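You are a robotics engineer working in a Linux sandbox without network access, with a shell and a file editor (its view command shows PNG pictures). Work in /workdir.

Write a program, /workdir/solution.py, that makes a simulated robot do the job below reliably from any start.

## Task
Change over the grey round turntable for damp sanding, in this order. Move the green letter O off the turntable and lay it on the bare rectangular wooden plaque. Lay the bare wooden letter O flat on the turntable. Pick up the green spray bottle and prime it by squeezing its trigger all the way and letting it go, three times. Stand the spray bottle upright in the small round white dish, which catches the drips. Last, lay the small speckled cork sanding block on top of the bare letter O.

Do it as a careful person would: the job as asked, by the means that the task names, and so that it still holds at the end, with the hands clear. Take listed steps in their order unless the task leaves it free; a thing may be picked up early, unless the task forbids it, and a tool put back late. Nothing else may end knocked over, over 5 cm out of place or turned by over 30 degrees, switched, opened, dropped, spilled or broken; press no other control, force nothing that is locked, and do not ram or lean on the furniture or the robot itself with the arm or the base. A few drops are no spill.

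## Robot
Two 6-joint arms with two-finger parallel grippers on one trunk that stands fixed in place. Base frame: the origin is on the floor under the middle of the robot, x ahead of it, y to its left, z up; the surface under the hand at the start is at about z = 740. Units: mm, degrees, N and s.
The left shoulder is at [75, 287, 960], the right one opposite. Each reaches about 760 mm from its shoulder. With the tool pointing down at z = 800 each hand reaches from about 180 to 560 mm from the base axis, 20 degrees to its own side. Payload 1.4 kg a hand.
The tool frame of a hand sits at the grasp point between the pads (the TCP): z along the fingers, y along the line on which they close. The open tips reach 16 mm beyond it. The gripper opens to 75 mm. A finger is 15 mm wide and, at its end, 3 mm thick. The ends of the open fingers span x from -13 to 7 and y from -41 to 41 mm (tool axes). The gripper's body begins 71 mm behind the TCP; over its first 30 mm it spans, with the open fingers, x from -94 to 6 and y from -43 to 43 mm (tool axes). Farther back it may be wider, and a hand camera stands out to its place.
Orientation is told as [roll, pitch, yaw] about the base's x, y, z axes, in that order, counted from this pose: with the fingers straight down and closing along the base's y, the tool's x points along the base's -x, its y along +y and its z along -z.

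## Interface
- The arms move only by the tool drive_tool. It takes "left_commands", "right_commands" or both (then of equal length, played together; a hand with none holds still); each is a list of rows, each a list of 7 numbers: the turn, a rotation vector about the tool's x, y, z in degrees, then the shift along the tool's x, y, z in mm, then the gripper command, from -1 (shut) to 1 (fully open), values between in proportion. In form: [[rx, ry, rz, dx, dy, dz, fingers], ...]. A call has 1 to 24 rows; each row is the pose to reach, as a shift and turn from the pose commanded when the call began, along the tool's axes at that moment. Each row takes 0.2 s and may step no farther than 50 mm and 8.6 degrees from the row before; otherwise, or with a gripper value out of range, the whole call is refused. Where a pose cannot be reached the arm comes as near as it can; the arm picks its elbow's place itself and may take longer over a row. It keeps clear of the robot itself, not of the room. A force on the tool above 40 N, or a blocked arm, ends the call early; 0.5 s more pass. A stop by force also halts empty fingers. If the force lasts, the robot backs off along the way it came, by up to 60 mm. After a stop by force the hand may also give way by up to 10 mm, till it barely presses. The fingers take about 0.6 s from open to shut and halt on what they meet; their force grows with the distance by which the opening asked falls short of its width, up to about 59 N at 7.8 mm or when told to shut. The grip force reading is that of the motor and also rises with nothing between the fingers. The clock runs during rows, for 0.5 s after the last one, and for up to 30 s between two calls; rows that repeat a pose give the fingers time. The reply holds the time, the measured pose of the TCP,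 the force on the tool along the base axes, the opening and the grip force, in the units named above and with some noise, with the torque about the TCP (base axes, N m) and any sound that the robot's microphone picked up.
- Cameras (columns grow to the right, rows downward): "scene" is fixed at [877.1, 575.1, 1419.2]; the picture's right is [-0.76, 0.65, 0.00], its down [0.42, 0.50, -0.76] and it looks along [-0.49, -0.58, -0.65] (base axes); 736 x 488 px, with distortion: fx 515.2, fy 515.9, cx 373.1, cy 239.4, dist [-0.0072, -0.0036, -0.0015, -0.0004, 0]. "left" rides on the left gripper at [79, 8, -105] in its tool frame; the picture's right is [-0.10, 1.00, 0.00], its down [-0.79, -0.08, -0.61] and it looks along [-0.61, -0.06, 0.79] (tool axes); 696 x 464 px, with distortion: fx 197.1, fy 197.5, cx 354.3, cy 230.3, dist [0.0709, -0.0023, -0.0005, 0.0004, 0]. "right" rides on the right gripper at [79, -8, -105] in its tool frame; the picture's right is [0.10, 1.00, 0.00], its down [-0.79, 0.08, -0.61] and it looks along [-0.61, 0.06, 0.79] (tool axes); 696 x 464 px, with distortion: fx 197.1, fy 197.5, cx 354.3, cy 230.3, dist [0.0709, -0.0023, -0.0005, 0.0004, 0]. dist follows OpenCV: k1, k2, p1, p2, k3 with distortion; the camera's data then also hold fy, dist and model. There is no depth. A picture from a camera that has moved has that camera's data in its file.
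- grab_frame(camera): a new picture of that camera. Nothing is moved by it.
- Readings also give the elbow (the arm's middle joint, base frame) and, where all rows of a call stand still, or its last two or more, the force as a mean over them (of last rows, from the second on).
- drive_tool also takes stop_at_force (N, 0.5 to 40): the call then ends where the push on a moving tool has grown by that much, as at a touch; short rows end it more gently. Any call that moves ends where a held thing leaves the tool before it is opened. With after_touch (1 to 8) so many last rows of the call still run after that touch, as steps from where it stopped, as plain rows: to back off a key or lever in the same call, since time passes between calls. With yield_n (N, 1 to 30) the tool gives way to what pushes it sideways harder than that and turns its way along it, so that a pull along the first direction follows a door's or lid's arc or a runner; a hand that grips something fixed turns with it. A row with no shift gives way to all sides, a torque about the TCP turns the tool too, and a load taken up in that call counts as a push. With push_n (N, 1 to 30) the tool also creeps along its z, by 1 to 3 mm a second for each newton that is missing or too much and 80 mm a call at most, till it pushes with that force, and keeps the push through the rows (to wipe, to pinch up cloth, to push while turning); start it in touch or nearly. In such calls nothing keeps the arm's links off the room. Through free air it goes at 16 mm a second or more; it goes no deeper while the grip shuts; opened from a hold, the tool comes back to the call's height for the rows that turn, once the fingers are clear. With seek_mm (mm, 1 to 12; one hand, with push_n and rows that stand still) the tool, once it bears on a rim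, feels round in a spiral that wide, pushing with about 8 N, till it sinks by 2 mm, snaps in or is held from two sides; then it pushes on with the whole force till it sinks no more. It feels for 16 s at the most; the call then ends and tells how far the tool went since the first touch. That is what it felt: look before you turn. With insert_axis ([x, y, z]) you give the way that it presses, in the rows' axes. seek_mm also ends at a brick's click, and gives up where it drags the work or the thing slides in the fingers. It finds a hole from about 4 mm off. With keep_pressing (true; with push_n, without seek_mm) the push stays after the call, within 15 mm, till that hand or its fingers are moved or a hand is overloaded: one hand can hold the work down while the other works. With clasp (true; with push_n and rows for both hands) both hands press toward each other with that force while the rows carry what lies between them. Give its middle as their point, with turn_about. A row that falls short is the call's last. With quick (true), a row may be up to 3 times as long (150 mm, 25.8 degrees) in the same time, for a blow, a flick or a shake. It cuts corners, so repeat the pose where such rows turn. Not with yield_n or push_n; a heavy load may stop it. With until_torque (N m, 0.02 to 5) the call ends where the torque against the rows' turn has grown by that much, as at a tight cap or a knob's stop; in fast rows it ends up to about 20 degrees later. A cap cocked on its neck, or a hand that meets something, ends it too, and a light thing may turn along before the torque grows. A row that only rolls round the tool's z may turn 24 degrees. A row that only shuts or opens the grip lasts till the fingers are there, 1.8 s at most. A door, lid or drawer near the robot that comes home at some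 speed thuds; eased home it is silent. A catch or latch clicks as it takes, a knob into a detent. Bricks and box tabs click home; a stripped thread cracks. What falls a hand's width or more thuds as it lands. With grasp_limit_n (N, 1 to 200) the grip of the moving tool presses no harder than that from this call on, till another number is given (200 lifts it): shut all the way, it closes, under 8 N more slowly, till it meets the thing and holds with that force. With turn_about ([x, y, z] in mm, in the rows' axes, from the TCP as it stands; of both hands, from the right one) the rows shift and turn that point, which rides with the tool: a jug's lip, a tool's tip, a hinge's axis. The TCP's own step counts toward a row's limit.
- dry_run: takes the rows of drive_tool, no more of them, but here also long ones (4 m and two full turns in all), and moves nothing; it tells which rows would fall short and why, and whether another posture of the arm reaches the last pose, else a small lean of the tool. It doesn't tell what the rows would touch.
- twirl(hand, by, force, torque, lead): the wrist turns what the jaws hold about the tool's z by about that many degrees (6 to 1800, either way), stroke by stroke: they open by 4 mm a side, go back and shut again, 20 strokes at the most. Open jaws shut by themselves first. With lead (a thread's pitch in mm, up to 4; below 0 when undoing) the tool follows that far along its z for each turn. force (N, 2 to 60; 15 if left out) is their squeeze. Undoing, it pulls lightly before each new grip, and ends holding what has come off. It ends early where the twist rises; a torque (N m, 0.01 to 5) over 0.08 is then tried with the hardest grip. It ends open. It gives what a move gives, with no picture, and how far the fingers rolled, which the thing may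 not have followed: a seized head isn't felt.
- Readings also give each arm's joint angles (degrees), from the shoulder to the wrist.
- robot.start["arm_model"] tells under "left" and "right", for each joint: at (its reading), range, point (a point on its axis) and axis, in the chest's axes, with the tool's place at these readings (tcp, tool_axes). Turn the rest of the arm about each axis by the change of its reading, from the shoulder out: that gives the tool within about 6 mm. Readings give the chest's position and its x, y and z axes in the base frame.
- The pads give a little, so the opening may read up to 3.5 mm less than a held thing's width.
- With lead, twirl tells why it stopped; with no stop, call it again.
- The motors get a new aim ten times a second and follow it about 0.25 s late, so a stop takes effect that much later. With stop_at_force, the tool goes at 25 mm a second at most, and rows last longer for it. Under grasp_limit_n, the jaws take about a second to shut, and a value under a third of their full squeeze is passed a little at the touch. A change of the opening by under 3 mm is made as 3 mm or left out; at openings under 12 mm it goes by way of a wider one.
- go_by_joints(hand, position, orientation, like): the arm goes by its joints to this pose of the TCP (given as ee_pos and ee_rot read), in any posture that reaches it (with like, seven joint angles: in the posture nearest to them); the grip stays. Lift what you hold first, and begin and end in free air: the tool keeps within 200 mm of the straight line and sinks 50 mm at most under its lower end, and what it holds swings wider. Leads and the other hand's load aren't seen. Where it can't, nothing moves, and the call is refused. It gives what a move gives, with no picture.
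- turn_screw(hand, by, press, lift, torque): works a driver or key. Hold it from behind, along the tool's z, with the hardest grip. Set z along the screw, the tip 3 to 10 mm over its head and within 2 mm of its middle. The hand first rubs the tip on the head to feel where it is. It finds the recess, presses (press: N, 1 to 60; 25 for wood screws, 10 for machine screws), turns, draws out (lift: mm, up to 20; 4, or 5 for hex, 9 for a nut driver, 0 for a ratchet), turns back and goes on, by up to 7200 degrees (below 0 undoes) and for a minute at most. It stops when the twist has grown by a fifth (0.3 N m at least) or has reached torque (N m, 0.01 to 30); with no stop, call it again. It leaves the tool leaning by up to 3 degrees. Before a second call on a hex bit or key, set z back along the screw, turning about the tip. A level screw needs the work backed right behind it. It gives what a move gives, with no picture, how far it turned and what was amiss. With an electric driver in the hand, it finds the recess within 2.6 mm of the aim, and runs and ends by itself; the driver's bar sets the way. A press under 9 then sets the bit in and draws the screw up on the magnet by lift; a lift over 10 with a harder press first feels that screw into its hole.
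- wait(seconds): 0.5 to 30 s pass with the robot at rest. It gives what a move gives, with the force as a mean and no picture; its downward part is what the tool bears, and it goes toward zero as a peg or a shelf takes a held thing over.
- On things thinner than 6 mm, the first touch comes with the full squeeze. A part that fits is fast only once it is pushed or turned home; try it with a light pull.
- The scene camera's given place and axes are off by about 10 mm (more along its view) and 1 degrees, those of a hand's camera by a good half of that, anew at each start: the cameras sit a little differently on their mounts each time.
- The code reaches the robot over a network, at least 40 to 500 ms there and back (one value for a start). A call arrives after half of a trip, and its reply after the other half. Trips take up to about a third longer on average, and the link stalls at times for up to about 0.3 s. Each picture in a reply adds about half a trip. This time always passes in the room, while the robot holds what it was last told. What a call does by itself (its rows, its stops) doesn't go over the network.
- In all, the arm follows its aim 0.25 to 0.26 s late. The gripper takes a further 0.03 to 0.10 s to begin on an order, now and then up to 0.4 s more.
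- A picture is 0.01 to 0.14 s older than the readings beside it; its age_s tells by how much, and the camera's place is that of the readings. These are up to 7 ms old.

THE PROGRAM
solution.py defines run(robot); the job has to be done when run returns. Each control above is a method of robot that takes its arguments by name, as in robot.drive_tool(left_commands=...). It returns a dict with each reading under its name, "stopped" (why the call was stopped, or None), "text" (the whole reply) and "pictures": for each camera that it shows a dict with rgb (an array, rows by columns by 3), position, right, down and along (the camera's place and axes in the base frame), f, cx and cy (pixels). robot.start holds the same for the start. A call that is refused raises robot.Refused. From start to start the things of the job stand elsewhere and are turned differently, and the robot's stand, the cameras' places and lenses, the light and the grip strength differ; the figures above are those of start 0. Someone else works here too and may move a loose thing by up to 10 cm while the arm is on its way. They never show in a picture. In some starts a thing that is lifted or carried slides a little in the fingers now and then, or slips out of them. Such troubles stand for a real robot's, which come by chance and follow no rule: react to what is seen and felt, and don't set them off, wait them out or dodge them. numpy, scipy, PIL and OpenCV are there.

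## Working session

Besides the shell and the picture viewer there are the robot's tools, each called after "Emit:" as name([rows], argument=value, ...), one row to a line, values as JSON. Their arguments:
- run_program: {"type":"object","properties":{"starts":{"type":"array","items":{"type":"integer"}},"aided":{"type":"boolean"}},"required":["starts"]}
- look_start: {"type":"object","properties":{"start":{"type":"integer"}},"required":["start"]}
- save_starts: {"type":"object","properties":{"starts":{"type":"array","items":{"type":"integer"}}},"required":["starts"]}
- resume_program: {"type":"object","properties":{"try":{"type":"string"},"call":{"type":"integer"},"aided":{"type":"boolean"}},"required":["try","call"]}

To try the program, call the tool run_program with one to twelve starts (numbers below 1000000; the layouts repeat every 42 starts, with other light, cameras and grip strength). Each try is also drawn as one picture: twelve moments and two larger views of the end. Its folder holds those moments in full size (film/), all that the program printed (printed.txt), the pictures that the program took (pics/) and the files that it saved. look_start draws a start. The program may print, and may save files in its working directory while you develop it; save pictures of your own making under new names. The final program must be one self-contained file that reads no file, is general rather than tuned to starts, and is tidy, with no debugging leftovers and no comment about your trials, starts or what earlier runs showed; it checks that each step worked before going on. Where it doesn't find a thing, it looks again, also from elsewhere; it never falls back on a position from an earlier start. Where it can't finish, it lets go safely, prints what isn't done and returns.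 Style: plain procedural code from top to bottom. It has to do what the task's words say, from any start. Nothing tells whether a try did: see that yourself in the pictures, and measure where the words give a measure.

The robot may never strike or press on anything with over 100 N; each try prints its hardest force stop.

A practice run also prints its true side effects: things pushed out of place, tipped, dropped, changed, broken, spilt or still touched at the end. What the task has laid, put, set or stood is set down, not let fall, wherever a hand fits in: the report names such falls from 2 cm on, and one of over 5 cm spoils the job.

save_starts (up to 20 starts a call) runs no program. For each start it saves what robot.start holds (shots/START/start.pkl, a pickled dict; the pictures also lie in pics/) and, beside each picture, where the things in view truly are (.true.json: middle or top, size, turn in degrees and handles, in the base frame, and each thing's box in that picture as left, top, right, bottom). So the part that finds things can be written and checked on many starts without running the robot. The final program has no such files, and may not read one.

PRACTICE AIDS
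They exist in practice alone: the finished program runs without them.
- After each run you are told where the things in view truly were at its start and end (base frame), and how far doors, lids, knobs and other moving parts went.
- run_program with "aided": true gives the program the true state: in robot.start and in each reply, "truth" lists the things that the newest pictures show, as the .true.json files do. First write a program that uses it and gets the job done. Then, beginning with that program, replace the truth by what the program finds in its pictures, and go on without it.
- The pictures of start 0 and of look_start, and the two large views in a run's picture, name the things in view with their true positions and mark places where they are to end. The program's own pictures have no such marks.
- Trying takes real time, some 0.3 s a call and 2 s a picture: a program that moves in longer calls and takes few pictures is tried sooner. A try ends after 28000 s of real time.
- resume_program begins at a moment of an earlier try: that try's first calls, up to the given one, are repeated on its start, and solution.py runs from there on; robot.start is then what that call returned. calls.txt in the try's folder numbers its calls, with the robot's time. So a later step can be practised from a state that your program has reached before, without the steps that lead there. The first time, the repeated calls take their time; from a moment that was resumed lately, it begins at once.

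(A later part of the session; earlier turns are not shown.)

Emit:
run_program(starts=[1008,1009,1010,1011,1012,1013,1014,1015,1016,1017,1018,1019], aided=false)

```text
start 1008: the program ran to its end; ended at 542 s after 292 calls; force stops 0; side effects: none; picture: runs/034_start1008/film.png
truly, at the start (base frame, mm): ring letter middle [608.0, -173.0, 813.0], turned 1.0 degrees; bare plaque middle [688.0, -22.0, 749.0], turned -38.0 degrees; bare oh letter middle [337.0, -218.0, 755.0], turned 6.0 degrees; banding wheel top top [601.0, -163.0, 798.0], turned -135.0 degrees; water mister middle [524.0, 80.0, 852.0], turned 149.0 degrees; small spray bottle trigger middle [550.0, 64.0, 920.0], turned to -0.0 degrees (shut 0.0, open 20.0); mixing dish middle [591.0, 281.0, 754.0], turned -137.0 degrees; sanding block middle [311.0, -3.0, 755.0], turned 140.0 degrees; jar lid middle [319.0, -624.0, 819.0], turned 160.0 degrees; stencilled tee letter middle [222.0, -365.0, 755.0], turned -135.0 degrees; mosaic letter middle [135.0, -457.0, 755.0], turned -135.0 degrees; sage paint jar middle [319.0, -624.0, 782.0], turned 160.0 degrees; tub lid middle [81.0, -632.0, 789.0], turned 171.0 degrees; filler tub middle [81.0, -632.0, 765.0], turned 171.0 degrees; grey paintbrush middle [457.0, -532.0, 746.0], turned -57.0 degrees; black paintbrush middle [262.0, -789.0, 829.0], turned -174.0 degrees
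truly, at the end (base frame, mm): ring letter middle [699.0, -12.0, 773.0], turned 67.0 degrees; bare plaque middle [691.0, -21.0, 749.0], turned -38.0 degrees; bare oh letter middle [608.0, -159.0, 813.0], turned -63.0 degrees; banding wheel top top [601.0, -163.0, 798.0], turned -133.0 degrees; water mister middle [597.0, 278.0, 862.0], turned 175.0 degrees; small spray bottle trigger middle [628.0, 273.0, 929.0], turned to -0.0 degrees (shut 0.0, open 20.0); mixing dish middle [589.0, 282.0, 754.0], turned -138.0 degrees; sanding block middle [605.0, -160.0, 844.0], turned 29.0 degrees; jar lid middle [319.0, -624.0, 819.0], turned 160.0 degrees; sage paint jar middle [319.0, -624.0, 782.0], turned 160.0 degrees; mosaic letter middle [135.0, -457.0, 755.0], turned -135.0 degrees; stencilled tee letter middle [222.0, -365.0, 755.0], turned -135.0 degrees; tub lid middle [81.0, -632.0, 789.0], turned 171.0 degrees; filler tub middle [81.0, -632.0, 765.0], turned 171.0 degrees; black paintbrush middle [262.0, -789.0, 829.0], turned -174.0 degrees; grey paintbrush middle [457.0, -532.0, 746.0], turned -57.0 degrees
truly, parts that move: small spray bottle trigger turns from 0 (shut) to 20 (open) degrees: -0 at the start, -0 to 20 on the way, -0 at the end; banding wheel head turns from 0 (shut) to 360 (open) degrees: 0 at the start, 0 to 11.8 on the way, 1.6 at the end
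The turntable is changed over.

start 1009: the program ran to its end; ended at 405 s after 236 calls; force stops 0; side effects: none; picture: runs/034_start1009/film.png
truly, at the start (base frame, mm): ring letter middle [626.0, 18.0, 813.0], turned -170.0 degrees; bare plaque middle [670.0, 169.0, 749.0], turned 9.0 degrees; bare oh letter middle [507.0, -190.0, 755.0], turned -83.0 degrees; banding wheel top top [640.0, 10.0, 798.0], turned -90.0 degrees; water mister middle [445.0, 98.0, 852.0], turned 96.0 degrees; small spray bottle trigger middle [448.0, 67.0, 920.0], turned to -0.0 degrees (shut 0.0, open 20.0); mixing dish middle [419.0, 363.0, 754.0], turned 143.0 degrees; sanding block middle [293.0, -114.0, 755.0], turned 82.0 degrees; bare aitch letter middle [590.0, 335.0, 755.0], turned -93.0 degrees; banding wheel head middle [640.0, 10.0, 792.0], turned to -0.0 degrees (shut 0.0, open 360.0); banding wheel middle [640.0, 10.0, 762.0], turned -90.0 degrees
truly, at the end (base frame, mm): ring letter middle [675.0, 185.0, 773.0], turned -115.0 degrees; bare plaque middle [671.0, 169.0, 749.0], turned 9.0 degrees; bare oh letter middle [637.0, 15.0, 813.0], turned -83.0 degrees; banding wheel top top [640.0, 10.0, 798.0], turned -90.0 degrees; water mister middle [430.0, 352.0, 861.0], turned -177.0 degrees; small spray bottle trigger middle [463.0, 345.0, 927.0], turned to -0.0 degrees (shut 0.0, open 20.0); mixing dish middle [420.0, 363.0, 754.0], turned 143.0 degrees; sanding block middle [295.0, -121.0, 755.0], turned 83.0 degrees; stencilled serif letter middle [413.0, -693.0, 755.0], turned -90.0 degrees; mosaic letter middle [518.0, -527.0, 755.0], turned -90.0 degrees; stencilled tee letter middle [515.0, -401.0, 755.0], turned -90.0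 degrees; bare ell letter middle [590.0, 479.0, 755.0], turned -90.0 degrees
truly, parts that move: small spray bottle trigger turns from 0 (shut) to 20 (open) degrees: -0 at the start, -0 to 20 on the way, -0 at the end; banding wheel head turns from 0 (shut) to 360 (open) degrees: -0 at the start, -0.4 to 2.6 on the way, -0.3 at the end; glue gun trigger turns from 0 (shut) to 22 (open) degrees: -0 at the start, -0 to -0 on the way, -0 at the end
Trouble: no free spot for the block
Trouble: no free spot for the block
Trouble: no free spot for the block
Trouble: no free spot for the block
Trouble: no free spot for the block
Trouble: no free spot for the block
Trouble: no free spot for the block
Trouble: no free spot for the block
Trouble: no free spot for the block
Not done: lay the block on the bare O; check that all of it holds

start 1010: the program ran to its end; ended at 643 s after 378 calls; force stops 0; side effects: none; picture: runs/034_start1010/film.png
truly, at the start (base frame, mm): ring letter middle [584.0, -195.0, 813.0], turned 47.0 degrees; bare plaque middle [657.0, 8.0, 749.0], turned -46.0 degrees; bare oh letter middle [386.0, -273.0, 755.0], turned 77.0 degrees; banding wheel top top [601.0, -163.0, 798.0], turned -135.0 degrees; water mister middle [560.0, 185.0, 852.0], turned -135.0 degrees; small spray bottle trigger middle [581.0, 207.0, 920.0], turned to -0.0 degrees (shut 0.0, open 20.0); mixing dish middle [748.0, 258.0, 754.0], turned -132.0 degrees; sanding block middle [299.0, 29.0, 755.0], turned 20.0 degrees; jar lid middle [319.0, -624.0, 819.0], turned 160.0 degrees; stencilled tee letter middle [222.0, -365.0, 755.0], turned -135.0 degrees; mosaic letter middle [135.0, -457.0, 755.0], turned -135.0 degrees; sage paint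 jar middle [319.0, -624.0, 782.0], turned 160.0 degrees; tub lid middle [81.0, -632.0, 789.0], turned 171.0 degrees; grey paintbrush middle [457.0, -532.0, 746.0], turned -57.0 degrees; filler tub middle [81.0, -632.0, 765.0], turned 171.0 degrees; crumpled glove middle [423.0, -648.0, 746.0]
truly, at the end (base frame, mm): ring letter middle [657.0, 13.0, 773.0], turned -135.0 degrees; bare plaque middle [657.0, 8.0, 749.0], turned -46.0 degrees; bare oh letter middle [603.0, -159.0, 813.0], turned 99.0 degrees; water mister middle [766.0, 256.0, 862.0], turned -177.0 degrees; small spray bottle trigger middle [795.0, 258.0, 930.0], turned to -0.0 degrees (shut 0.0, open 20.0); mixing dish middle [760.0, 256.0, 754.0], turned -134.0 degrees; sanding block middle [604.0, -160.0, 844.0], turned 7.0 degrees; jar lid middle [319.0, -624.0, 819.0], turned 160.0 degrees; sage paint jar middle [319.0, -624.0, 782.0], turned 160.0 degrees; mosaic letter middle [135.0, -457.0, 755.0], turned -135.0 degrees; stencilled tee letter middle [222.0, -365.0, 755.0], turned -135.0 degrees; tub lid middle [81.0, -632.0, 789.0], turned 171.0 degrees; filler tub middle [81.0, -632.0, 765.0], turned 171.0 degrees; black paintbrush middle [263.0, -789.0, 829.0], turned -174.0 degrees; grey paintbrush middle [457.0, -532.0, 746.0], turned -57.0 degrees; jar lid middle [114.0, -775.0, 805.0], turned -142.0 degrees
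truly, parts that move: small spray bottle trigger turns from 0 (shut) to 20 (open) degrees: -0 at the start, -0 to 20 on the way, -0 at the end; banding wheel head turns from 0 (shut) to 360 (open) degrees: 0 at the start, -4.1 to 0.1 on the way, -2.5 at the end; glue gun trigger turns from 0 (shut) to 22 (open) degrees: -0 at the start, -0 to -0 on the way, -0 at the end; glue gun switch slides from 0 (shut) to 16 (open) mm: 0 at the start, 0 to 0 on the way, 0 at the end
The turntable is changed over.

start 1011: the program ran to its end; ended at 756 s after 358 calls; force stops 0; side effects: none; picture: runs/034_start1011/film.png
truly, at the start (base frame, mm): ring letter middle [582.0, -170.0, 813.0], turned 100.0 degrees; bare plaque middle [698.0, 8.0, 749.0], turned 134.0 degrees; bare oh letter middle [284.0, -106.0, 755.0], turned -150.0 degrees; banding wheel top top [601.0, -163.0, 798.0], turned -135.0 degrees; water mister middle [487.0, 198.0, 852.0], turned -139.0 degrees; small spray bottle trigger middle [510.0, 218.0, 920.0], turned to -0.0 degrees (shut 0.0, open 20.0); mixing dish middle [691.0, 291.0, 754.0], turned -17.0 degrees; sanding block middle [517.0, 14.0, 755.0], turned 109.0 degrees; jar lid middle [319.0, -624.0, 819.0], turned 160.0 degrees; stencilled tee letter middle [222.0, -365.0, 755.0], turned -135.0 degrees; mosaic letter middle [135.0, -457.0, 755.0], turned -135.0 degrees; sage paint jar middle [319.0, -624.0, 782.0], turned 160.0 degrees; grey paintbrush middle [457.0, -532.0, 746.0], turned -57.0 degrees; crumpled glove middle [423.0, -648.0, 746.0]; black paintbrush middle [263.0, -789.0, 829.0], turned -174.0 degrees; crumpled glove middle [428.0, -718.0, 745.0]
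truly, at the end (base frame, mm): ring letter middle [699.0, 5.0, 773.0], turned 45.0 degrees; bare plaque middle [698.0, 8.0, 749.0], turned 134.0 degrees; bare oh letter middle [603.0, -159.0, 813.0], turned 98.0 degrees; water mister middle [700.0, 289.0, 862.0], turned 177.0 degrees; small spray bottle trigger middle [730.0, 289.0, 930.0], turned to -0.0 degrees (shut 0.0, open 20.0); mixing dish middle [693.0, 291.0, 754.0], turned -17.0 degrees; sanding block middle [606.0, -161.0, 844.0], turned 6.0 degrees; jar lid middle [319.0, -624.0, 819.0], turned 160.0 degrees; sage paint jar middle [319.0, -624.0, 782.0], turned 160.0 degrees; mosaic letter middle [135.0, -457.0, 755.0], turned -135.0 degrees; stencilled tee letter middle [222.0, -365.0, 755.0], turned -135.0 degrees; tub lid middle [81.0, -632.0, 789.0], turned 171.0 degrees; filler tub middle [81.0, -632.0, 765.0], turned 171.0 degrees; black paintbrush middle [263.0, -789.0, 829.0], turned -174.0 degrees; grey paintbrush middle [457.0, -532.0, 746.0], turned -57.0 degrees; jar lid middle [114.0, -775.0, 805.0], turned -142.0 degrees
truly, parts that move: small spray bottle trigger turns from 0 (shut) to 20 (open) degrees: -0 at the start, -0 to 20 on the way, -0 at the end; banding wheel head turns from 0 (shut) to 360 (open) degrees: -0 at the start, -0.3 to 3 on the way, 0.8 at the end; glue gun trigger turns from 0 (shut) to 22 (open) degrees: -0 at the start, -0 to -0 on the way, -0 at the end
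Trouble: the bottle slipped out of the left hand
The turntable is changed over.

start 1012: the program did not end by itself; ended at 358 s after 195 calls; force stops 0; side effects: none; picture: runs/034_start1012/film.png
truly, at the start (base frame, mm): ring letter middle [661.0, -146.0, 813.0], turned -32.0 degrees; bare plaque middle [718.0, 20.0, 749.0], turned -49.0 degrees; bare oh letter middle [416.0, -215.0, 755.0], turned -104.0 degrees; banding wheel top top [636.0, -127.0, 798.0], turned -135.0 degrees; water mister middle [492.0, 164.0, 852.0], turned 146.0 degrees; small spray bottle trigger middle [517.0, 146.0, 920.0], turned to -0.0 degrees (shut 0.0, open 20.0); mixing dish middle [748.0, 313.0, 754.0], turned 11.0 degrees; sanding block middle [395.0, 43.0, 755.0], turned -142.0 degrees; jar lid middle [355.0, -589.0, 819.0], turned 160.0 degrees; mosaic letter middle [170.0, -421.0, 755.0], turned -135.0 degrees; stencilled tee letter middle [257.0, -330.0, 755.0], turned -135.0 degrees; sage paint jar middle [355.0, -589.0, 782.0], turned 160.0 degrees; tub lid middle [117.0, -596.0, 789.0], turned 171.0 degrees; filler tub middle [117.0, -596.0, 765.0], turned 171.0 degrees; grey paintbrush middle [492.0, -497.0, 746.0], turned -57.0 degrees; black paintbrush middle [298.0, -753.0, 829.0], turned -174.0 degrees
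truly, at the end (base frame, mm): ring letter middle [550.0, 104.0, 755.0], turned -45.0 degrees; bare plaque middle [718.0, 20.0, 749.0], turned -49.0 degrees; bare oh letter middle [416.0, -215.0, 755.0], turned -104.0 degrees; banding wheel top top [636.0, -127.0, 798.0], turned -135.0 degrees; water mister middle [645.0, 267.0, 852.0], turned -179.0 degrees; small spray bottle trigger middle [676.0, 268.0, 920.0], turned to -0.0 degrees (shut 0.0, open 20.0); mixing dish middle [748.0, 313.0, 754.0], turned 11.0 degrees; sanding block middle [395.0, 43.0, 755.0], turned -142.0 degrees; banding wheel head middle [636.0, -127.0, 792.0], turned to -0.2 degrees (shut 0.0, open 360.0); banding wheel middle [636.0, -127.0, 762.0], turned -135.0 degrees; jar lid middle [355.0, -589.0, 819.0], turned 160.0 degrees; bare aitch letter middle [831.0, 138.0, 755.0], turned -138.0 degrees; tub lid middle [117.0, -596.0, 789.0], turned 171.0 degrees; sage paint jar middle [355.0, -589.0, 782.0], turned 160.0 degrees; mosaic letter middle [170.0, -421.0, 755.0], turned -135.0 degrees; filler tub middle [117.0, -596.0, 765.0], turned 171.0 degrees
truly, parts that move: small spray bottle trigger turns from 0 (shut) to 20 (open) degrees: -0 at the start, -0 to -0 on the way, -0 at the end; banding wheel head turns from 0 (shut) to 360 (open) degrees: 0 at the start, -0.3 to 0 on the way, -0.2 at the end

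start 1013: the program ran to its end; ended at 707 s after 329 calls; force stops 0; side effects: none; picture: runs/034_start1013/film.png
truly, at the start (base frame, mm): ring letter middle [622.0, -162.0, 813.0], turned 68.0 degrees; bare plaque middle [687.0, -4.0, 749.0], turned 135.0 degrees; bare oh letter middle [346.0, -259.0, 755.0], turned -128.0 degrees; banding wheel top top [601.0, -163.0, 798.0], turned -135.0 degrees; water mister middle [541.0, 209.0, 852.0], turned -122.0 degrees; small spray bottle trigger middle [557.0, 235.0, 920.0], turned to -0.0 degrees (shut 0.0, open 20.0); mixing dish middle [702.0, 243.0, 754.0], turned -41.0 degrees; sanding block middle [346.0, -54.0, 755.0], turned 144.0 degrees; jar lid middle [319.0, -624.0, 819.0], turned 160.0 degrees; stencilled tee letter middle [222.0, -365.0, 755.0], turned -135.0 degrees; mosaic letter middle [135.0, -457.0, 755.0], turned -135.0 degrees; sage paint jar middle [319.0, -624.0, 782.0], turned 160.0 degrees; tub lid middle [81.0, -632.0, 789.0], turned 171.0 degrees; grey paintbrush middle [457.0, -532.0, 746.0], turned -57.0 degrees; filler tub middle [81.0, -632.0, 765.0], turned 171.0 degrees; crumpled glove middle [423.0, -648.0, 746.0]
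truly, at the end (base frame, mm): ring letter middle [686.0, -1.0, 773.0], turned 46.0 degrees; bare plaque middle [688.0, -4.0, 749.0], turned 135.0 degrees; bare oh letter middle [604.0, -160.0, 813.0], turned -64.0 degrees; water mister middle [713.0, 240.0, 862.0], turned 174.0 degrees; small spray bottle trigger middle [743.0, 236.0, 930.0], turned to -0.0 degrees (shut 0.0, open 20.0); mixing dish middle [705.0, 242.0, 754.0], turned -41.0 degrees; sanding block middle [606.0, -161.0, 844.0], turned -153.0 degrees; jar lid middle [319.0, -624.0, 819.0], turned 160.0 degrees; sage paint jar middle [319.0, -624.0, 782.0], turned 160.0 degrees; mosaic letter middle [135.0, -457.0, 755.0], turned -135.0 degrees; stencilled tee letter middle [222.0, -365.0, 755.0], turned -135.0 degrees; tub lid middle [81.0, -632.0, 789.0], turned 171.0 degrees; filler tub middle [81.0, -632.0, 765.0], turned 171.0 degrees; black paintbrush middle [263.0, -789.0, 829.0], turned -174.0 degrees; grey paintbrush middle [457.0, -532.0, 746.0], turned -57.0 degrees; jar lid middle [114.0, -775.0, 805.0], turned -142.0 degrees
truly, parts that move: small spray bottle trigger turns from 0 (shut) to 20 (open) degrees: -0 at the start, -0 to 20 on the way, -0 at the end; banding wheel head turns from 0 (shut) to 360 (open) degrees: 0 at the start, -4.6 to 0 on the way, -4.6 at the end; glue gun trigger turns from 0 (shut) to 22 (open) degrees: -0 at the start, -0 to -0 on the way, -0 at the end; glue gun switch slides from 0 (shut) to 16 (open) mm: 0 at the start, 0 to 0 on the way, 0 at the end
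Trouble: the bare O is not where it was
The turntable is changed over.

start 1014: the program ran to its end; ended at 400 s after 234 calls; force stops 0; side effects: none; picture: runs/034_start1014/film.png
truly, at the start (base frame, mm): ring letter middle [678.0, -59.0, 813.0], turned -116.0 degrees; bare plaque middle [627.0, 120.0, 749.0], turned 6.0 degrees; bare oh letter middle [491.0, -260.0, 755.0], turned -157.0 degrees; banding wheel top top [690.0, -40.0, 798.0], turned -90.0 degrees; water mister middle [335.0, 62.0, 852.0], turned 87.0 degrees; small spray bottle trigger middle [333.0, 31.0, 920.0], turned to -0.0 degrees (shut 0.0, open 20.0); mixing dish middle [346.0, 192.0, 754.0], turned -104.0 degrees; sanding block middle [482.0, -34.0, 755.0], turned -153.0 degrees; bare aitch letter middle [640.0, 285.0, 755.0], turned -93.0 degrees; banding wheel head middle [690.0, -40.0, 792.0], turned to -0.0 degrees (shut 0.0, open 360.0)
truly, at the end (base frame, mm): ring letter middle [629.0, 123.0, 773.0], turned -84.0 degrees; bare plaque middle [630.0, 119.0, 749.0], turned 6.0 degrees; bare oh letter middle [675.0, -50.0, 813.0], turned -85.0 degrees; water mister middle [357.0, 191.0, 861.0], turned 175.0 degrees; small spray bottle trigger middle [389.0, 189.0, 929.0], turned to -0.0 degrees (shut 0.0, open 20.0); mixing dish middle [347.0, 192.0, 754.0], turned -104.0 degrees; sanding block middle [680.0, -50.0, 844.0], turned -158.0 degrees; filler crumb middle [419.0, -698.0, 741.0], turned -90.0 degrees; stencilled serif letter middle [463.0, -743.0, 755.0], turned -90.0 degrees; mosaic letter middle [568.0, -577.0, 755.0], turned -90.0 degrees
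truly, parts that move: small spray bottle trigger turns from 0 (shut) to 20 (open) degrees: -0 at the start, -0 to 20 on the way, -0 at the end; banding wheel head turns from 0 (shut) to 360 (open) degrees: -0 at the start, -7.7 to 0.1 on the way, -7.7 at the end; glue gun trigger turns from 0 (shut) to 22 (open) degrees: -0 at the start, -0 to -0 on the way, -0 at the end
The turntable is changed over.

start 1015: the program ran to its end; ended at 443 s after 283 calls; force stops 0; side effects: none; picture: runs/034_start1015/film.png
truly, at the start (base frame, mm): ring letter middle [575.0, -247.0, 813.0], turned 127.0 degrees; bare plaque middle [665.0, -76.0, 749.0], turned 141.0 degrees; bare oh letter middle [389.0, -372.0, 755.0], turned -51.0 degrees; banding wheel top top [601.0, -233.0, 798.0], turned -135.0 degrees; water mister middle [389.0, 81.0, 852.0], turned -132.0 degrees; small spray bottle trigger middle [409.0, 104.0, 920.0], turned to -0.0 degrees (shut 0.0, open 20.0); mixing dish middle [563.0, 130.0, 754.0], turned 158.0 degrees; sanding block middle [446.0, -114.0, 755.0], turned -124.0 degrees; stencilled tee letter middle [222.0, -436.0, 755.0], turned -135.0 degrees; banding wheel head middle [601.0, -233.0, 792.0], turned to -0.0 degrees (shut 0.0, open 360.0); banding wheel middle [601.0, -233.0, 762.0], turned -135.0 degrees; mosaic letter middle [135.0, -527.0, 755.0], turned -135.0 degrees
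truly, at the end (base frame, mm): ring letter middle [668.0, -65.0, 773.0], turned 81.0 degrees; bare plaque middle [666.0, -76.0, 749.0], turned 141.0 degrees; bare oh letter middle [606.0, -233.0, 813.0], turned -50.0 degrees; banding wheel top top [601.0, -233.0, 798.0], turned -136.0 degrees; water mister middle [574.0, 133.0, 861.0], turned -141.0 degrees; small spray bottle trigger middle [601.0, 150.0, 929.0], turned to -0.0 degrees (shut 0.0, open 20.0); mixing dish middle [564.0, 131.0, 754.0], turned 158.0 degrees; sanding block middle [604.0, -236.0, 844.0], turned -140.0 degrees; stencilled tee letter middle [222.0, -436.0, 755.0], turned -135.0 degrees; jar lid middle [319.0, -695.0, 819.0], turned 160.0 degrees; mosaic letter middle [135.0, -527.0, 755.0], turned -135.0 degrees; sage paint jar middle [319.0, -695.0, 782.0], turned 160.0 degrees; tub lid middle [81.0, -703.0, 789.0], turned 171.0 degrees; filler tub middle [81.0, -703.0, 765.0], turned 171.0 degrees; grey paintbrush middle [457.0, -603.0, 746.0], turned -57.0 degrees; crumpled glove middle [423.0, -719.0, 746.0]
truly, parts that move: small spray bottle trigger turns from 0 (shut) to 20 (open) degrees: -0 at the start, -0 to 20 on the way, -0 at the end; banding wheel head turns from 0 (shut) to 360 (open) degrees: -0 at the start, -1.3 to -0 on the way, -1.3 at the end
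Going on from the last command: it found no way there; nothing moved
The turntable is changed over.

start 1016: the program ran to its end; ended at 505 s after 241 calls; force stops 0; side effects: none; picture: runs/034_start1016/film.png
truly, at the start (base frame, mm): ring letter middle [666.0, -17.0, 813.0], turned 93.0 degrees; bare plaque middle [627.0, 164.0, 749.0], turned 172.0 degrees; bare oh letter middle [422.0, -186.0, 755.0], turned -10.0 degrees; banding wheel top top [640.0, 10.0, 798.0], turned -90.0 degrees; water mister middle [277.0, 10.0, 852.0], turned 52.0 degrees; small spray bottle trigger middle [258.0, -14.0, 920.0], turned to -0.0 degrees (shut 0.0, open 20.0); mixing dish middle [411.0, 385.0, 754.0], turned -105.0 degrees; sanding block middle [412.0, 95.0, 755.0], turned 21.0 degrees; stencilled tee letter middle [515.0, -401.0, 755.0], turned -90.0 degrees; bare aitch letter middle [590.0, 335.0, 755.0], turned -93.0 degrees; banding wheel head middle [640.0, 10.0, 792.0], turned to 0.0 degrees (shut 0.0, open 360.0); banding wheel middle [640.0, 10.0, 762.0], turned -90.0 degrees
truly, at the end (base frame, mm): ring letter middle [639.0, 184.0, 773.0], turned 87.0 degrees; bare plaque middle [628.0, 164.0, 749.0], turned 172.0 degrees; bare oh letter middle [637.0, 18.0, 813.0], turned -78.0 degrees; water mister middle [421.0, 386.0, 861.0], turned -163.0 degrees; small spray bottle trigger middle [451.0, 394.0, 929.0], turned to -0.0 degrees (shut 0.0, open 20.0); mixing dish middle [412.0, 385.0, 754.0], turned -104.0 degrees; sanding block middle [642.0, 19.0, 844.0], turned -8.0 degrees; stencilled serif letter middle [413.0, -693.0, 755.0], turned -90.0 degrees; mosaic letter middle [518.0, -527.0, 755.0], turned -90.0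 degrees; stencilled tee letter middle [515.0, -401.0, 755.0], turned -90.0 degrees
truly, parts that move: small spray bottle trigger turns from 0 (shut) to 20 (open) degrees: -0 at the start, -0 to 20 on the way, -0 at the end; banding wheel head turns from 0 (shut) to 360 (open) degrees: 0 at the start, -4.8 to 0 on the way, -4.8 at the end; glue gun trigger turns from 0 (shut) to 22 (open) degrees: -0 at the start, -0 to -0 on the way, -0 at the end; glue gun switch slides from 0 (shut) to 16 (open) mm: 0 at the start, 0 to 0 on the way, 0 at the end
The turntable is changed over.

start 1017: the program ran to its end; ended at 534 s after 320 calls; force stops 0; side effects: none; picture: runs/034_start1017/film.png
truly, at the start (base frame, mm): ring letter middle [606.0, -144.0, 813.0], turned 112.0 degrees; bare plaque middle [664.0, -18.0, 749.0], turned -48.0 degrees; bare oh letter middle [429.0, -227.0, 755.0], turned -45.0 degrees; banding wheel top top [601.0, -163.0, 798.0], turned -135.0 degrees; water mister middle [559.0, 150.0, 852.0], turned 121.0 degrees; small spray bottle trigger middle [574.0, 123.0, 920.0], turned to -0.0 degrees (shut 0.0, open 20.0); mixing dish middle [649.0, 318.0, 754.0], turned -9.0 degrees; sanding block middle [331.0, -124.0, 755.0], turned -145.0 degrees; jar lid middle [319.0, -624.0, 819.0], turned 160.0 degrees; stencilled tee letter middle [222.0, -365.0, 755.0], turned -135.0 degrees; mosaic letter middle [135.0, -457.0, 755.0], turned -135.0 degrees; sage paint jar middle [319.0, -624.0, 782.0], turned 160.0 degrees; tub lid middle [81.0, -632.0, 789.0], turned 171.0 degrees; grey paintbrush middle [457.0, -532.0, 746.0], turned -57.0 degrees; crumpled glove middle [423.0, -648.0, 746.0]; black paintbrush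 middle [262.0, -789.0, 829.0], turned -174.0 degrees
truly, at the end (base frame, mm): ring letter middle [667.0, 6.0, 773.0], turned 58.0 degrees; bare plaque middle [665.0, -18.0, 749.0], turned -48.0 degrees; bare oh letter middle [606.0, -161.0, 813.0], turned -45.0 degrees; water mister middle [656.0, 313.0, 862.0], turned -178.0 degrees; small spray bottle trigger middle [686.0, 311.0, 930.0], turned to -0.0 degrees (shut 0.0, open 20.0); mixing dish middle [648.0, 318.0, 754.0], turned -9.0 degrees; sanding block middle [605.0, -166.0, 844.0], turned -136.0 degrees; jar lid middle [319.0, -624.0, 819.0], turned 160.0 degrees; sage paint jar middle [319.0, -624.0, 782.0], turned 160.0 degrees; mosaic letter middle [135.0, -457.0, 755.0], turned -135.0 degrees; stencilled tee letter middle [222.0, -365.0, 755.0], turned -135.0 degrees; tub lid middle [81.0, -632.0, 789.0], turned 171.0 degrees; filler tub middle [81.0, -632.0, 765.0], turned 171.0 degrees; black paintbrush middle [262.0, -789.0, 829.0], turned -174.0 degrees; grey paintbrush middle [457.0, -532.0, 746.0], turned -57.0 degrees; jar lid middle [113.0, -775.0, 805.0], turned -142.0 degrees
truly, parts that move: small spray bottle trigger turns from 0 (shut) to 20 (open) degrees: -0 at the start, -0 to 20 on the way, -0 at the end; banding wheel head turns from 0 (shut) to 360 (open) degrees: -0 at the start, -4.3 to 0.1 on the way, -4.3 at the end
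The turntable is changed over.

start 1018: the program ran to its end; ended at 729 s after 331 calls; force stops 0; side effects: none; picture: runs/034_start1018/film.png
truly, at the start (base frame, mm): ring letter middle [609.0, -135.0, 813.0], turned 57.0 degrees; bare plaque middle [716.0, -32.0, 749.0], turned 149.0 degrees; bare oh letter middle [284.0, -158.0, 755.0], turned 62.0 degrees; banding wheel top top [601.0, -163.0, 798.0], turned -135.0 degrees; water mister middle [474.0, 176.0, 852.0], turned 2.0 degrees; small spray bottle trigger middle [444.0, 175.0, 920.0], turned to -0.0 degrees (shut 0.0, open 20.0); mixing dish middle [631.0, 231.0, 754.0], turned -79.0 degrees; sanding block middle [445.0, 0.0, 755.0], turned 149.0 degrees; jar lid middle [319.0, -624.0, 819.0], turned 160.0 degrees; stencilled tee letter middle [222.0, -365.0, 755.0], turned -135.0 degrees; mosaic letter middle [135.0, -457.0, 755.0], turned -135.0 degrees; sage paint jar middle [319.0, -624.0, 782.0], turned 160.0 degrees; tub lid middle [81.0, -632.0, 789.0], turned 171.0 degrees; grey paintbrush middle [457.0, -532.0, 746.0], turned -57.0 degrees; filler tub middle [81.0, -632.0, 765.0], turned 171.0 degrees; crumpled glove middle [423.0, -648.0, 746.0]
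truly, at the end (base frame, mm): ring letter middle [711.0, -16.0, 773.0], turned 88.0 degrees; bare plaque middle [717.0, -33.0, 749.0], turned 149.0 degrees; bare oh letter middle [600.0, -161.0, 813.0], turned -146.0 degrees; banding wheel top top [601.0, -163.0, 798.0], turned -137.0 degrees; water mister middle [623.0, 233.0, 861.0], turned -32.0 degrees; small spray bottle trigger middle [595.0, 248.0, 929.0], turned to -0.0 degrees (shut 0.0, open 20.0); mixing dish middle [633.0, 231.0, 754.0], turned -78.0 degrees; sanding block middle [598.0, -159.0, 844.0], turned 145.0 degrees; jar lid middle [319.0, -624.0, 819.0], turned 160.0 degrees; sage paint jar middle [319.0, -624.0, 782.0], turned 160.0 degrees; mosaic letter middle [135.0, -457.0, 755.0], turned -135.0 degrees; stencilled tee letter middle [222.0, -365.0, 755.0], turned -135.0 degrees; tub lid middle [81.0, -632.0, 789.0], turned 171.0 degrees; filler tub middle [81.0, -632.0, 765.0], turned 171.0 degrees; black paintbrush middle [263.0, -789.0, 829.0], turned -174.0 degrees; grey paintbrush middle [457.0, -532.0, 746.0], turned -57.0 degrees
truly, parts that move: small spray bottle trigger turns from 0 (shut) to 20 (open) degrees: -0 at the start, -0 to 20 on the way, -0 at the end; banding wheel head turns from 0 (shut) to 360 (open) degrees: -0 at the start, -2.7 to -0 on the way, -2.4 at the end
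Trouble: the bottle slipped out of the left hand
Trouble: the bottle slipped out of the left hand
The turntable is changed over.

start 1019: the program ran to its end; ended at 488 s after 290 calls; force stops 0; side effects: none; picture: runs/034_start1019/film.png
truly, at the start (base frame, mm): ring letter middle [574.0, -153.0, 813.0], turned 46.0 degrees; bare plaque middle [673.0, 10.0, 749.0], turned 115.0 degrees; bare oh letter middle [383.0, -136.0, 755.0], turned -147.0 degrees; banding wheel top top [601.0, -163.0, 798.0], turned -135.0 degrees; water mister middle [429.0, 80.0, 852.0], turned 77.0 degrees; small spray bottle trigger middle [422.0, 50.0, 920.0], turned to -0.0 degrees (shut 0.0, open 20.0); mixing dish middle [721.0, 262.0, 754.0], turned 127.0 degrees; sanding block middle [304.0, 13.0, 755.0], turned -91.0 degrees; jar lid middle [319.0, -624.0, 819.0], turned 160.0 degrees; stencilled tee letter middle [222.0, -365.0, 755.0], turned -135.0 degrees; mosaic letter middle [135.0, -457.0, 755.0], turned -135.0 degrees; sage paint jar middle [319.0, -624.0, 782.0], turned 160.0 degrees; tub lid middle [81.0, -632.0, 789.0], turned 171.0 degrees; grey paintbrush middle [457.0, -532.0, 746.0], turned -57.0 degrees; filler tub middle [81.0, -632.0, 765.0], turned 171.0 degrees; crumpled glove middle [423.0, -648.0, 746.0]
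truly, at the end (base frame, mm): ring letter middle [676.0, 15.0, 773.0], turned 25.0 degrees; bare plaque middle [674.0, 10.0, 749.0], turned 115.0 degrees; bare oh letter middle [601.0, -160.0, 813.0], turned -72.0 degrees; water mister middle [733.0, 268.0, 862.0], turned 179.0 degrees; small spray bottle trigger middle [762.0, 273.0, 930.0], turned to -0.0 degrees (shut 0.0, open 20.0); mixing dish middle [725.0, 261.0, 754.0], turned 127.0 degrees; sanding block middle [604.0, -161.0, 844.0], turned -166.0 degrees; jar lid middle [319.0, -624.0, 819.0], turned 160.0 degrees; sage paint jar middle [319.0, -624.0, 782.0], turned 160.0 degrees; mosaic letter middle [135.0, -457.0, 755.0], turned -135.0 degrees; stencilled tee letter middle [222.0, -365.0, 755.0], turned -135.0 degrees; tub lid middle [81.0, -632.0, 789.0], turned 171.0 degrees; filler tub middle [81.0, -632.0, 765.0], turned 171.0 degrees; black paintbrush middle [262.0, -789.0, 829.0], turned -174.0 degrees; grey paintbrush middle [457.0, -532.0, 746.0], turned -57.0 degrees; jar lid middle [113.0, -775.0, 805.0], turned -142.0 degrees
truly, parts that move: small spray bottle trigger turns from 0 (shut) to 20 (open) degrees: -0 at the start, -0 to 20 on the way, -0 at the end; banding wheel head turns from 0 (shut) to 360 (open) degrees: -0 at the start, -2.7 to 0.2 on the way, 0.2 at the end; glue gun trigger turns from 0 (shut) to 22 (open) degrees: -0 at the start, -0 to -0 on the way, -0 at the end
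The turntable is changed over.
```

```bash
cd /workdir; ls -la runs/034_start1012; tail -5 runs/034_start1012/calls.txt | cut -c1-250; cat runs/034_start1012/printed.txt; echo; n=$(grep -n 'plan \[.block' runs/034_start1009/log.txt | head -1 | cut -d: -f1); tail -n +$((n-4)) runs/034_start1009/log.txt | grep -v '< route' | sed -e 's/  */ /g' -e "s/'//g" | cut -c1-190 | head -60
```

```text
total 1680
drwxr-xr-x   4 agent agent    4096 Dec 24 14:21 .
drwxr-xr-x 125 agent agent    4096 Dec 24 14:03 ..
-rw-r--r--   1 agent agent    4203 Jan  1  1970 calls.txt
drwxr-xr-x   2 agent agent    4096 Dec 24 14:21 film
-rw-r--r--   1 agent agent 1595635 Jan  1  1970 film.png
drwxr-xr-x   2 agent agent    4096 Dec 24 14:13 pics
-rw-r--r--   1 agent agent       0 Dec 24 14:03 printed.txt
-rw-r--r--   1 agent agent   96783 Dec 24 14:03 solution.py
191 352.8 s drive_tool
192 356.0 s drive_tool
193 357.0 s drive_tool
194 358.1 s wait
195 358.2 s grab_frame

204 340.3 look#51 scene dis bot | tur gre bot bar dis pla blo | 0.5s
204 340.3 < locate [dish, bottle] 0.7s
206 342.2 look#52 scene bar blo | tur gre bot bar dis pla blo | 0.8s
206 342.2 < locate [bare O, block] 0.9s
206 342.2 < plan [block] cost 2.3 left [ 287.7 -121.4 763.3] h-97 t52 spot False 0.1s
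208 349.6 drive r 24 [ 332.7 -351.2 1048.2] w 74.6 f 0.1 [ 2.9 1.2 -0.3] 
209 353.0 drive r 14 [ 244.7 -501. 1048.8] w 74.6 f 0.0 [-1.8 2.8 -1.8] 
209 353.0 < travel [right] [ 233.6 -506.8 1050. ] h-50 t20 miss [ 0.8 0.8 -2.3] 0.1s
211 359.2 drive l 24 [330.2 -20.5 874.5] w 63.8 f 0.0 [0.7 2. 0. ] 
212 361.6 drive l 8 [ 295.6 -119.2 820.3] w 63.8 f 0.0 [ 0.8 -0.3 0. ] 
212 361.6 < travel [left] [ 287.7 -121.4 823.3] h-97 t52 miss [-0.7 0.8 -1.2] 0.0s
213 362.8 drive l 2 [ 294.9 -119.3 819.9] w 74.8 f 0.0 [-0.9 2.2 1.3] 
215 363.9 look#53 left blo | blo | 0.9s
216 366.2 drive l 3 [ 295.8 -118.4 797.3] w 74.8 f 0.1 [-1. 0.1 2.9] 
216 366.2 < glide [left] miss [-0.4 1.9 -0.4] 0.1deg 0.0s
218 367.3 look#54 left blo? | | 1.0s
218 367.3 < home_in [left] miss [-0.6 -0. 0.2] 0.2deg 1.2s
219 370.9 drive l 9 [ 294.5 -117.8 760.2] w 74.8 f 0.4 [-0.6 1.6 2.2] 
219 370.9 < glide [left] miss [-1.7 2.5 -2.8] 0.4deg 0.0s
220 371.9 drive l 2 [ 294.5 -121. 763. ] w 74.8 f 0.1 [-0.3 0.8 -2.7] 
220 371.9 < glide [left] miss [-1.7 -0.7 0. ] 0.5deg 0.0s
221 373.6 drive l 2 [ 294.3 -120.9 763.2] w 61.0 f 55.0 [-0.4 -0.3 -0.4] 
222 376.1 drive l 9 [ 294.9 -120.4 811.5] w 61.0 f 54.5 [-0.2 -0.6 -3.3] 
222 376.1 < lift [left] 0.0s
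224 377.1 look#55 left blo | blo | JUMP [blo] 33.5s
224 377.1 < pick [left, block] 36.1s
224 377.1 < set_down [left, block, bare O] False 0.0s
224 377.1 < set_down [left, block] False 0.1s
224 377.1 < get_clear [] 0.0s
224 377.1 < set_down [left, block, bare O] False 0.0s
224 377.1 < set_down [left, block] False 0.1s
224 377.1 < get_clear [] 0.0s
224 377.1 < set_down [left, block, bare O] False 0.0s
224 377.1 < set_down [left, block] False 0.1s
224 377.1 < get_clear [] 0.0s
224 377.1 < set_down [left, block, bare O] False 0.0s
224 377.1 < set_down [left, block] False 0.1s
224 377.1 < get_clear [] 0.0s
224 377.1 < set_down [left, block, bare O] False 0.0s
224 377.1 < set_down [left, block] False 0.1s
224 377.1 < get_clear [] 0.0s
224 377.1 < set_down [left, block, bare O] False 0.0s
224 377.1 < set_down [left, block] False 0.1s
224 377.1 < get_clear [] 0.0s
224 377.1 < set_down [left, block, bare O] False 0.0s
224 377.1 < set_down [left, block] False 0.1s
224 377.1 < set_down [left, block] False 0.1s
224 377.1 < get_clear [] 0.0s
224 377.1 < set_down [left, block] False 0.1s
226 380.6 drive l 8 [ 295. -120.4 821.1] w 61.0 f 55.0 [ 0.7 0.6 -3.4] 
226 380.6 < travel [left] [ 285.8 -122.1 823.7] h-98 t52 miss [ 0.7 0.5 -1.6] 0.0s
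227 384.4 drive l 15 [ 293.4 -120.6 762.6] w 61.0 f 54.6 [-1.2 0. 1.5] 
227 384.4 < glide [left] miss [-0.9 0.3 -0.6] 0.1deg 0.0s
228 386.6 drive l 5 [ 295.9 -128.2 763.7] w 61.0 f 54.5 [-1.6 4.2 7.8] 
228 386.6 < glide [left] miss [ 2.5 -7.5 14. ] 1.8deg 0.0s
229 388.1 drive l 2 [ 296.1 -129. 764.6] w 61.0 f 54.6 [0.6 2.5 1.9] 
230 389.3 drive l 2 [ 296.1 -129.5 764.9] w 75.0 f 0.1 [1.1 0.3 1.3] 
231 391.7 drive l 8 [ 296.4 -128.1 822.1] w 75.0 f 0.0 [ 1.3 -2.6 -3.5] 
231 391.7 < glide [left] miss [ 0.3 1.4 -2.3] 0.3deg 0.0s
233 393.0 look#56 left blo | blo | JUMP [blo] 0.6s
```

View /workdir/runs/034_start1009/film.png

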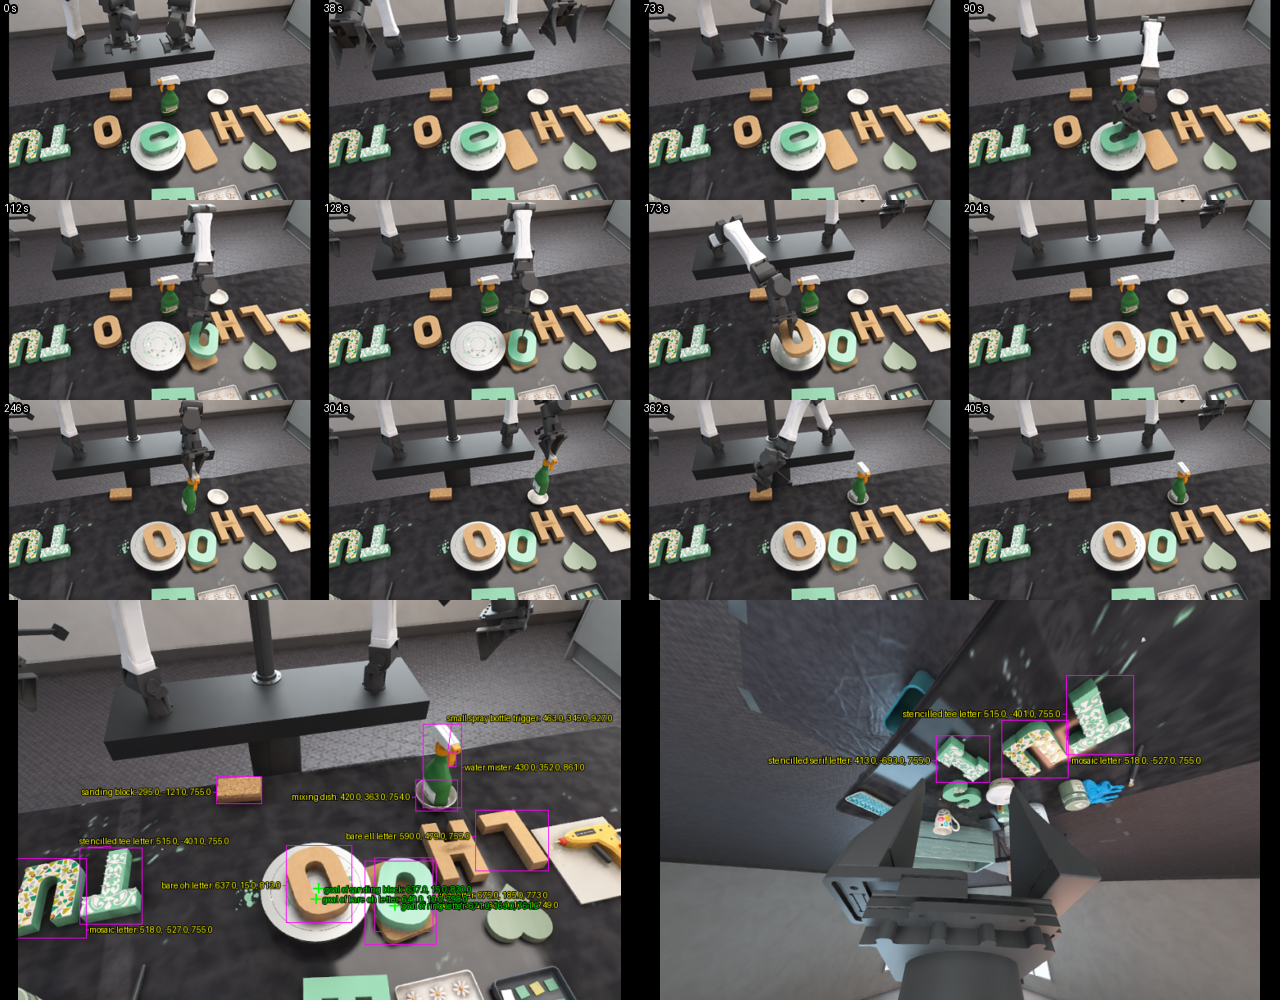

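```bash
cd /workdir; cat dev/snap.py; python dev/snap.py 034_start1009 53 54 55
```

```text
import sys; sys.path.insert(0,'dev')
from load import *
def snaps(run_): return pickle.load(open(glob.glob(f'runs/{run_}/snaps.pkl')[0],'rb'))['snaps']
def unpack(s):
    pic={**s['pic'],'rgb':cv2.imdecode(s['pic']['rgb'],1)}; import copy
    w=copy.deepcopy(s['world']); v=prepare(w,s['camera'],pic)
    return w,v,pic['rgb']
if __name__=='__main__':
    S=snaps(sys.argv[1]); ims=[]; ks=[int(k) for k in sys.argv[2:]]
    for k in ks:
        w,v,rgb=unpack(S[k]); ims.append(draw(w,S[k]['after'],v,rgb,THINGS+['finger','thumb']))
    montage(ims,2 if len(ims)<5 else 3,size=(900,600) if len(ims)<5 else (660,440),labels=ks)
```

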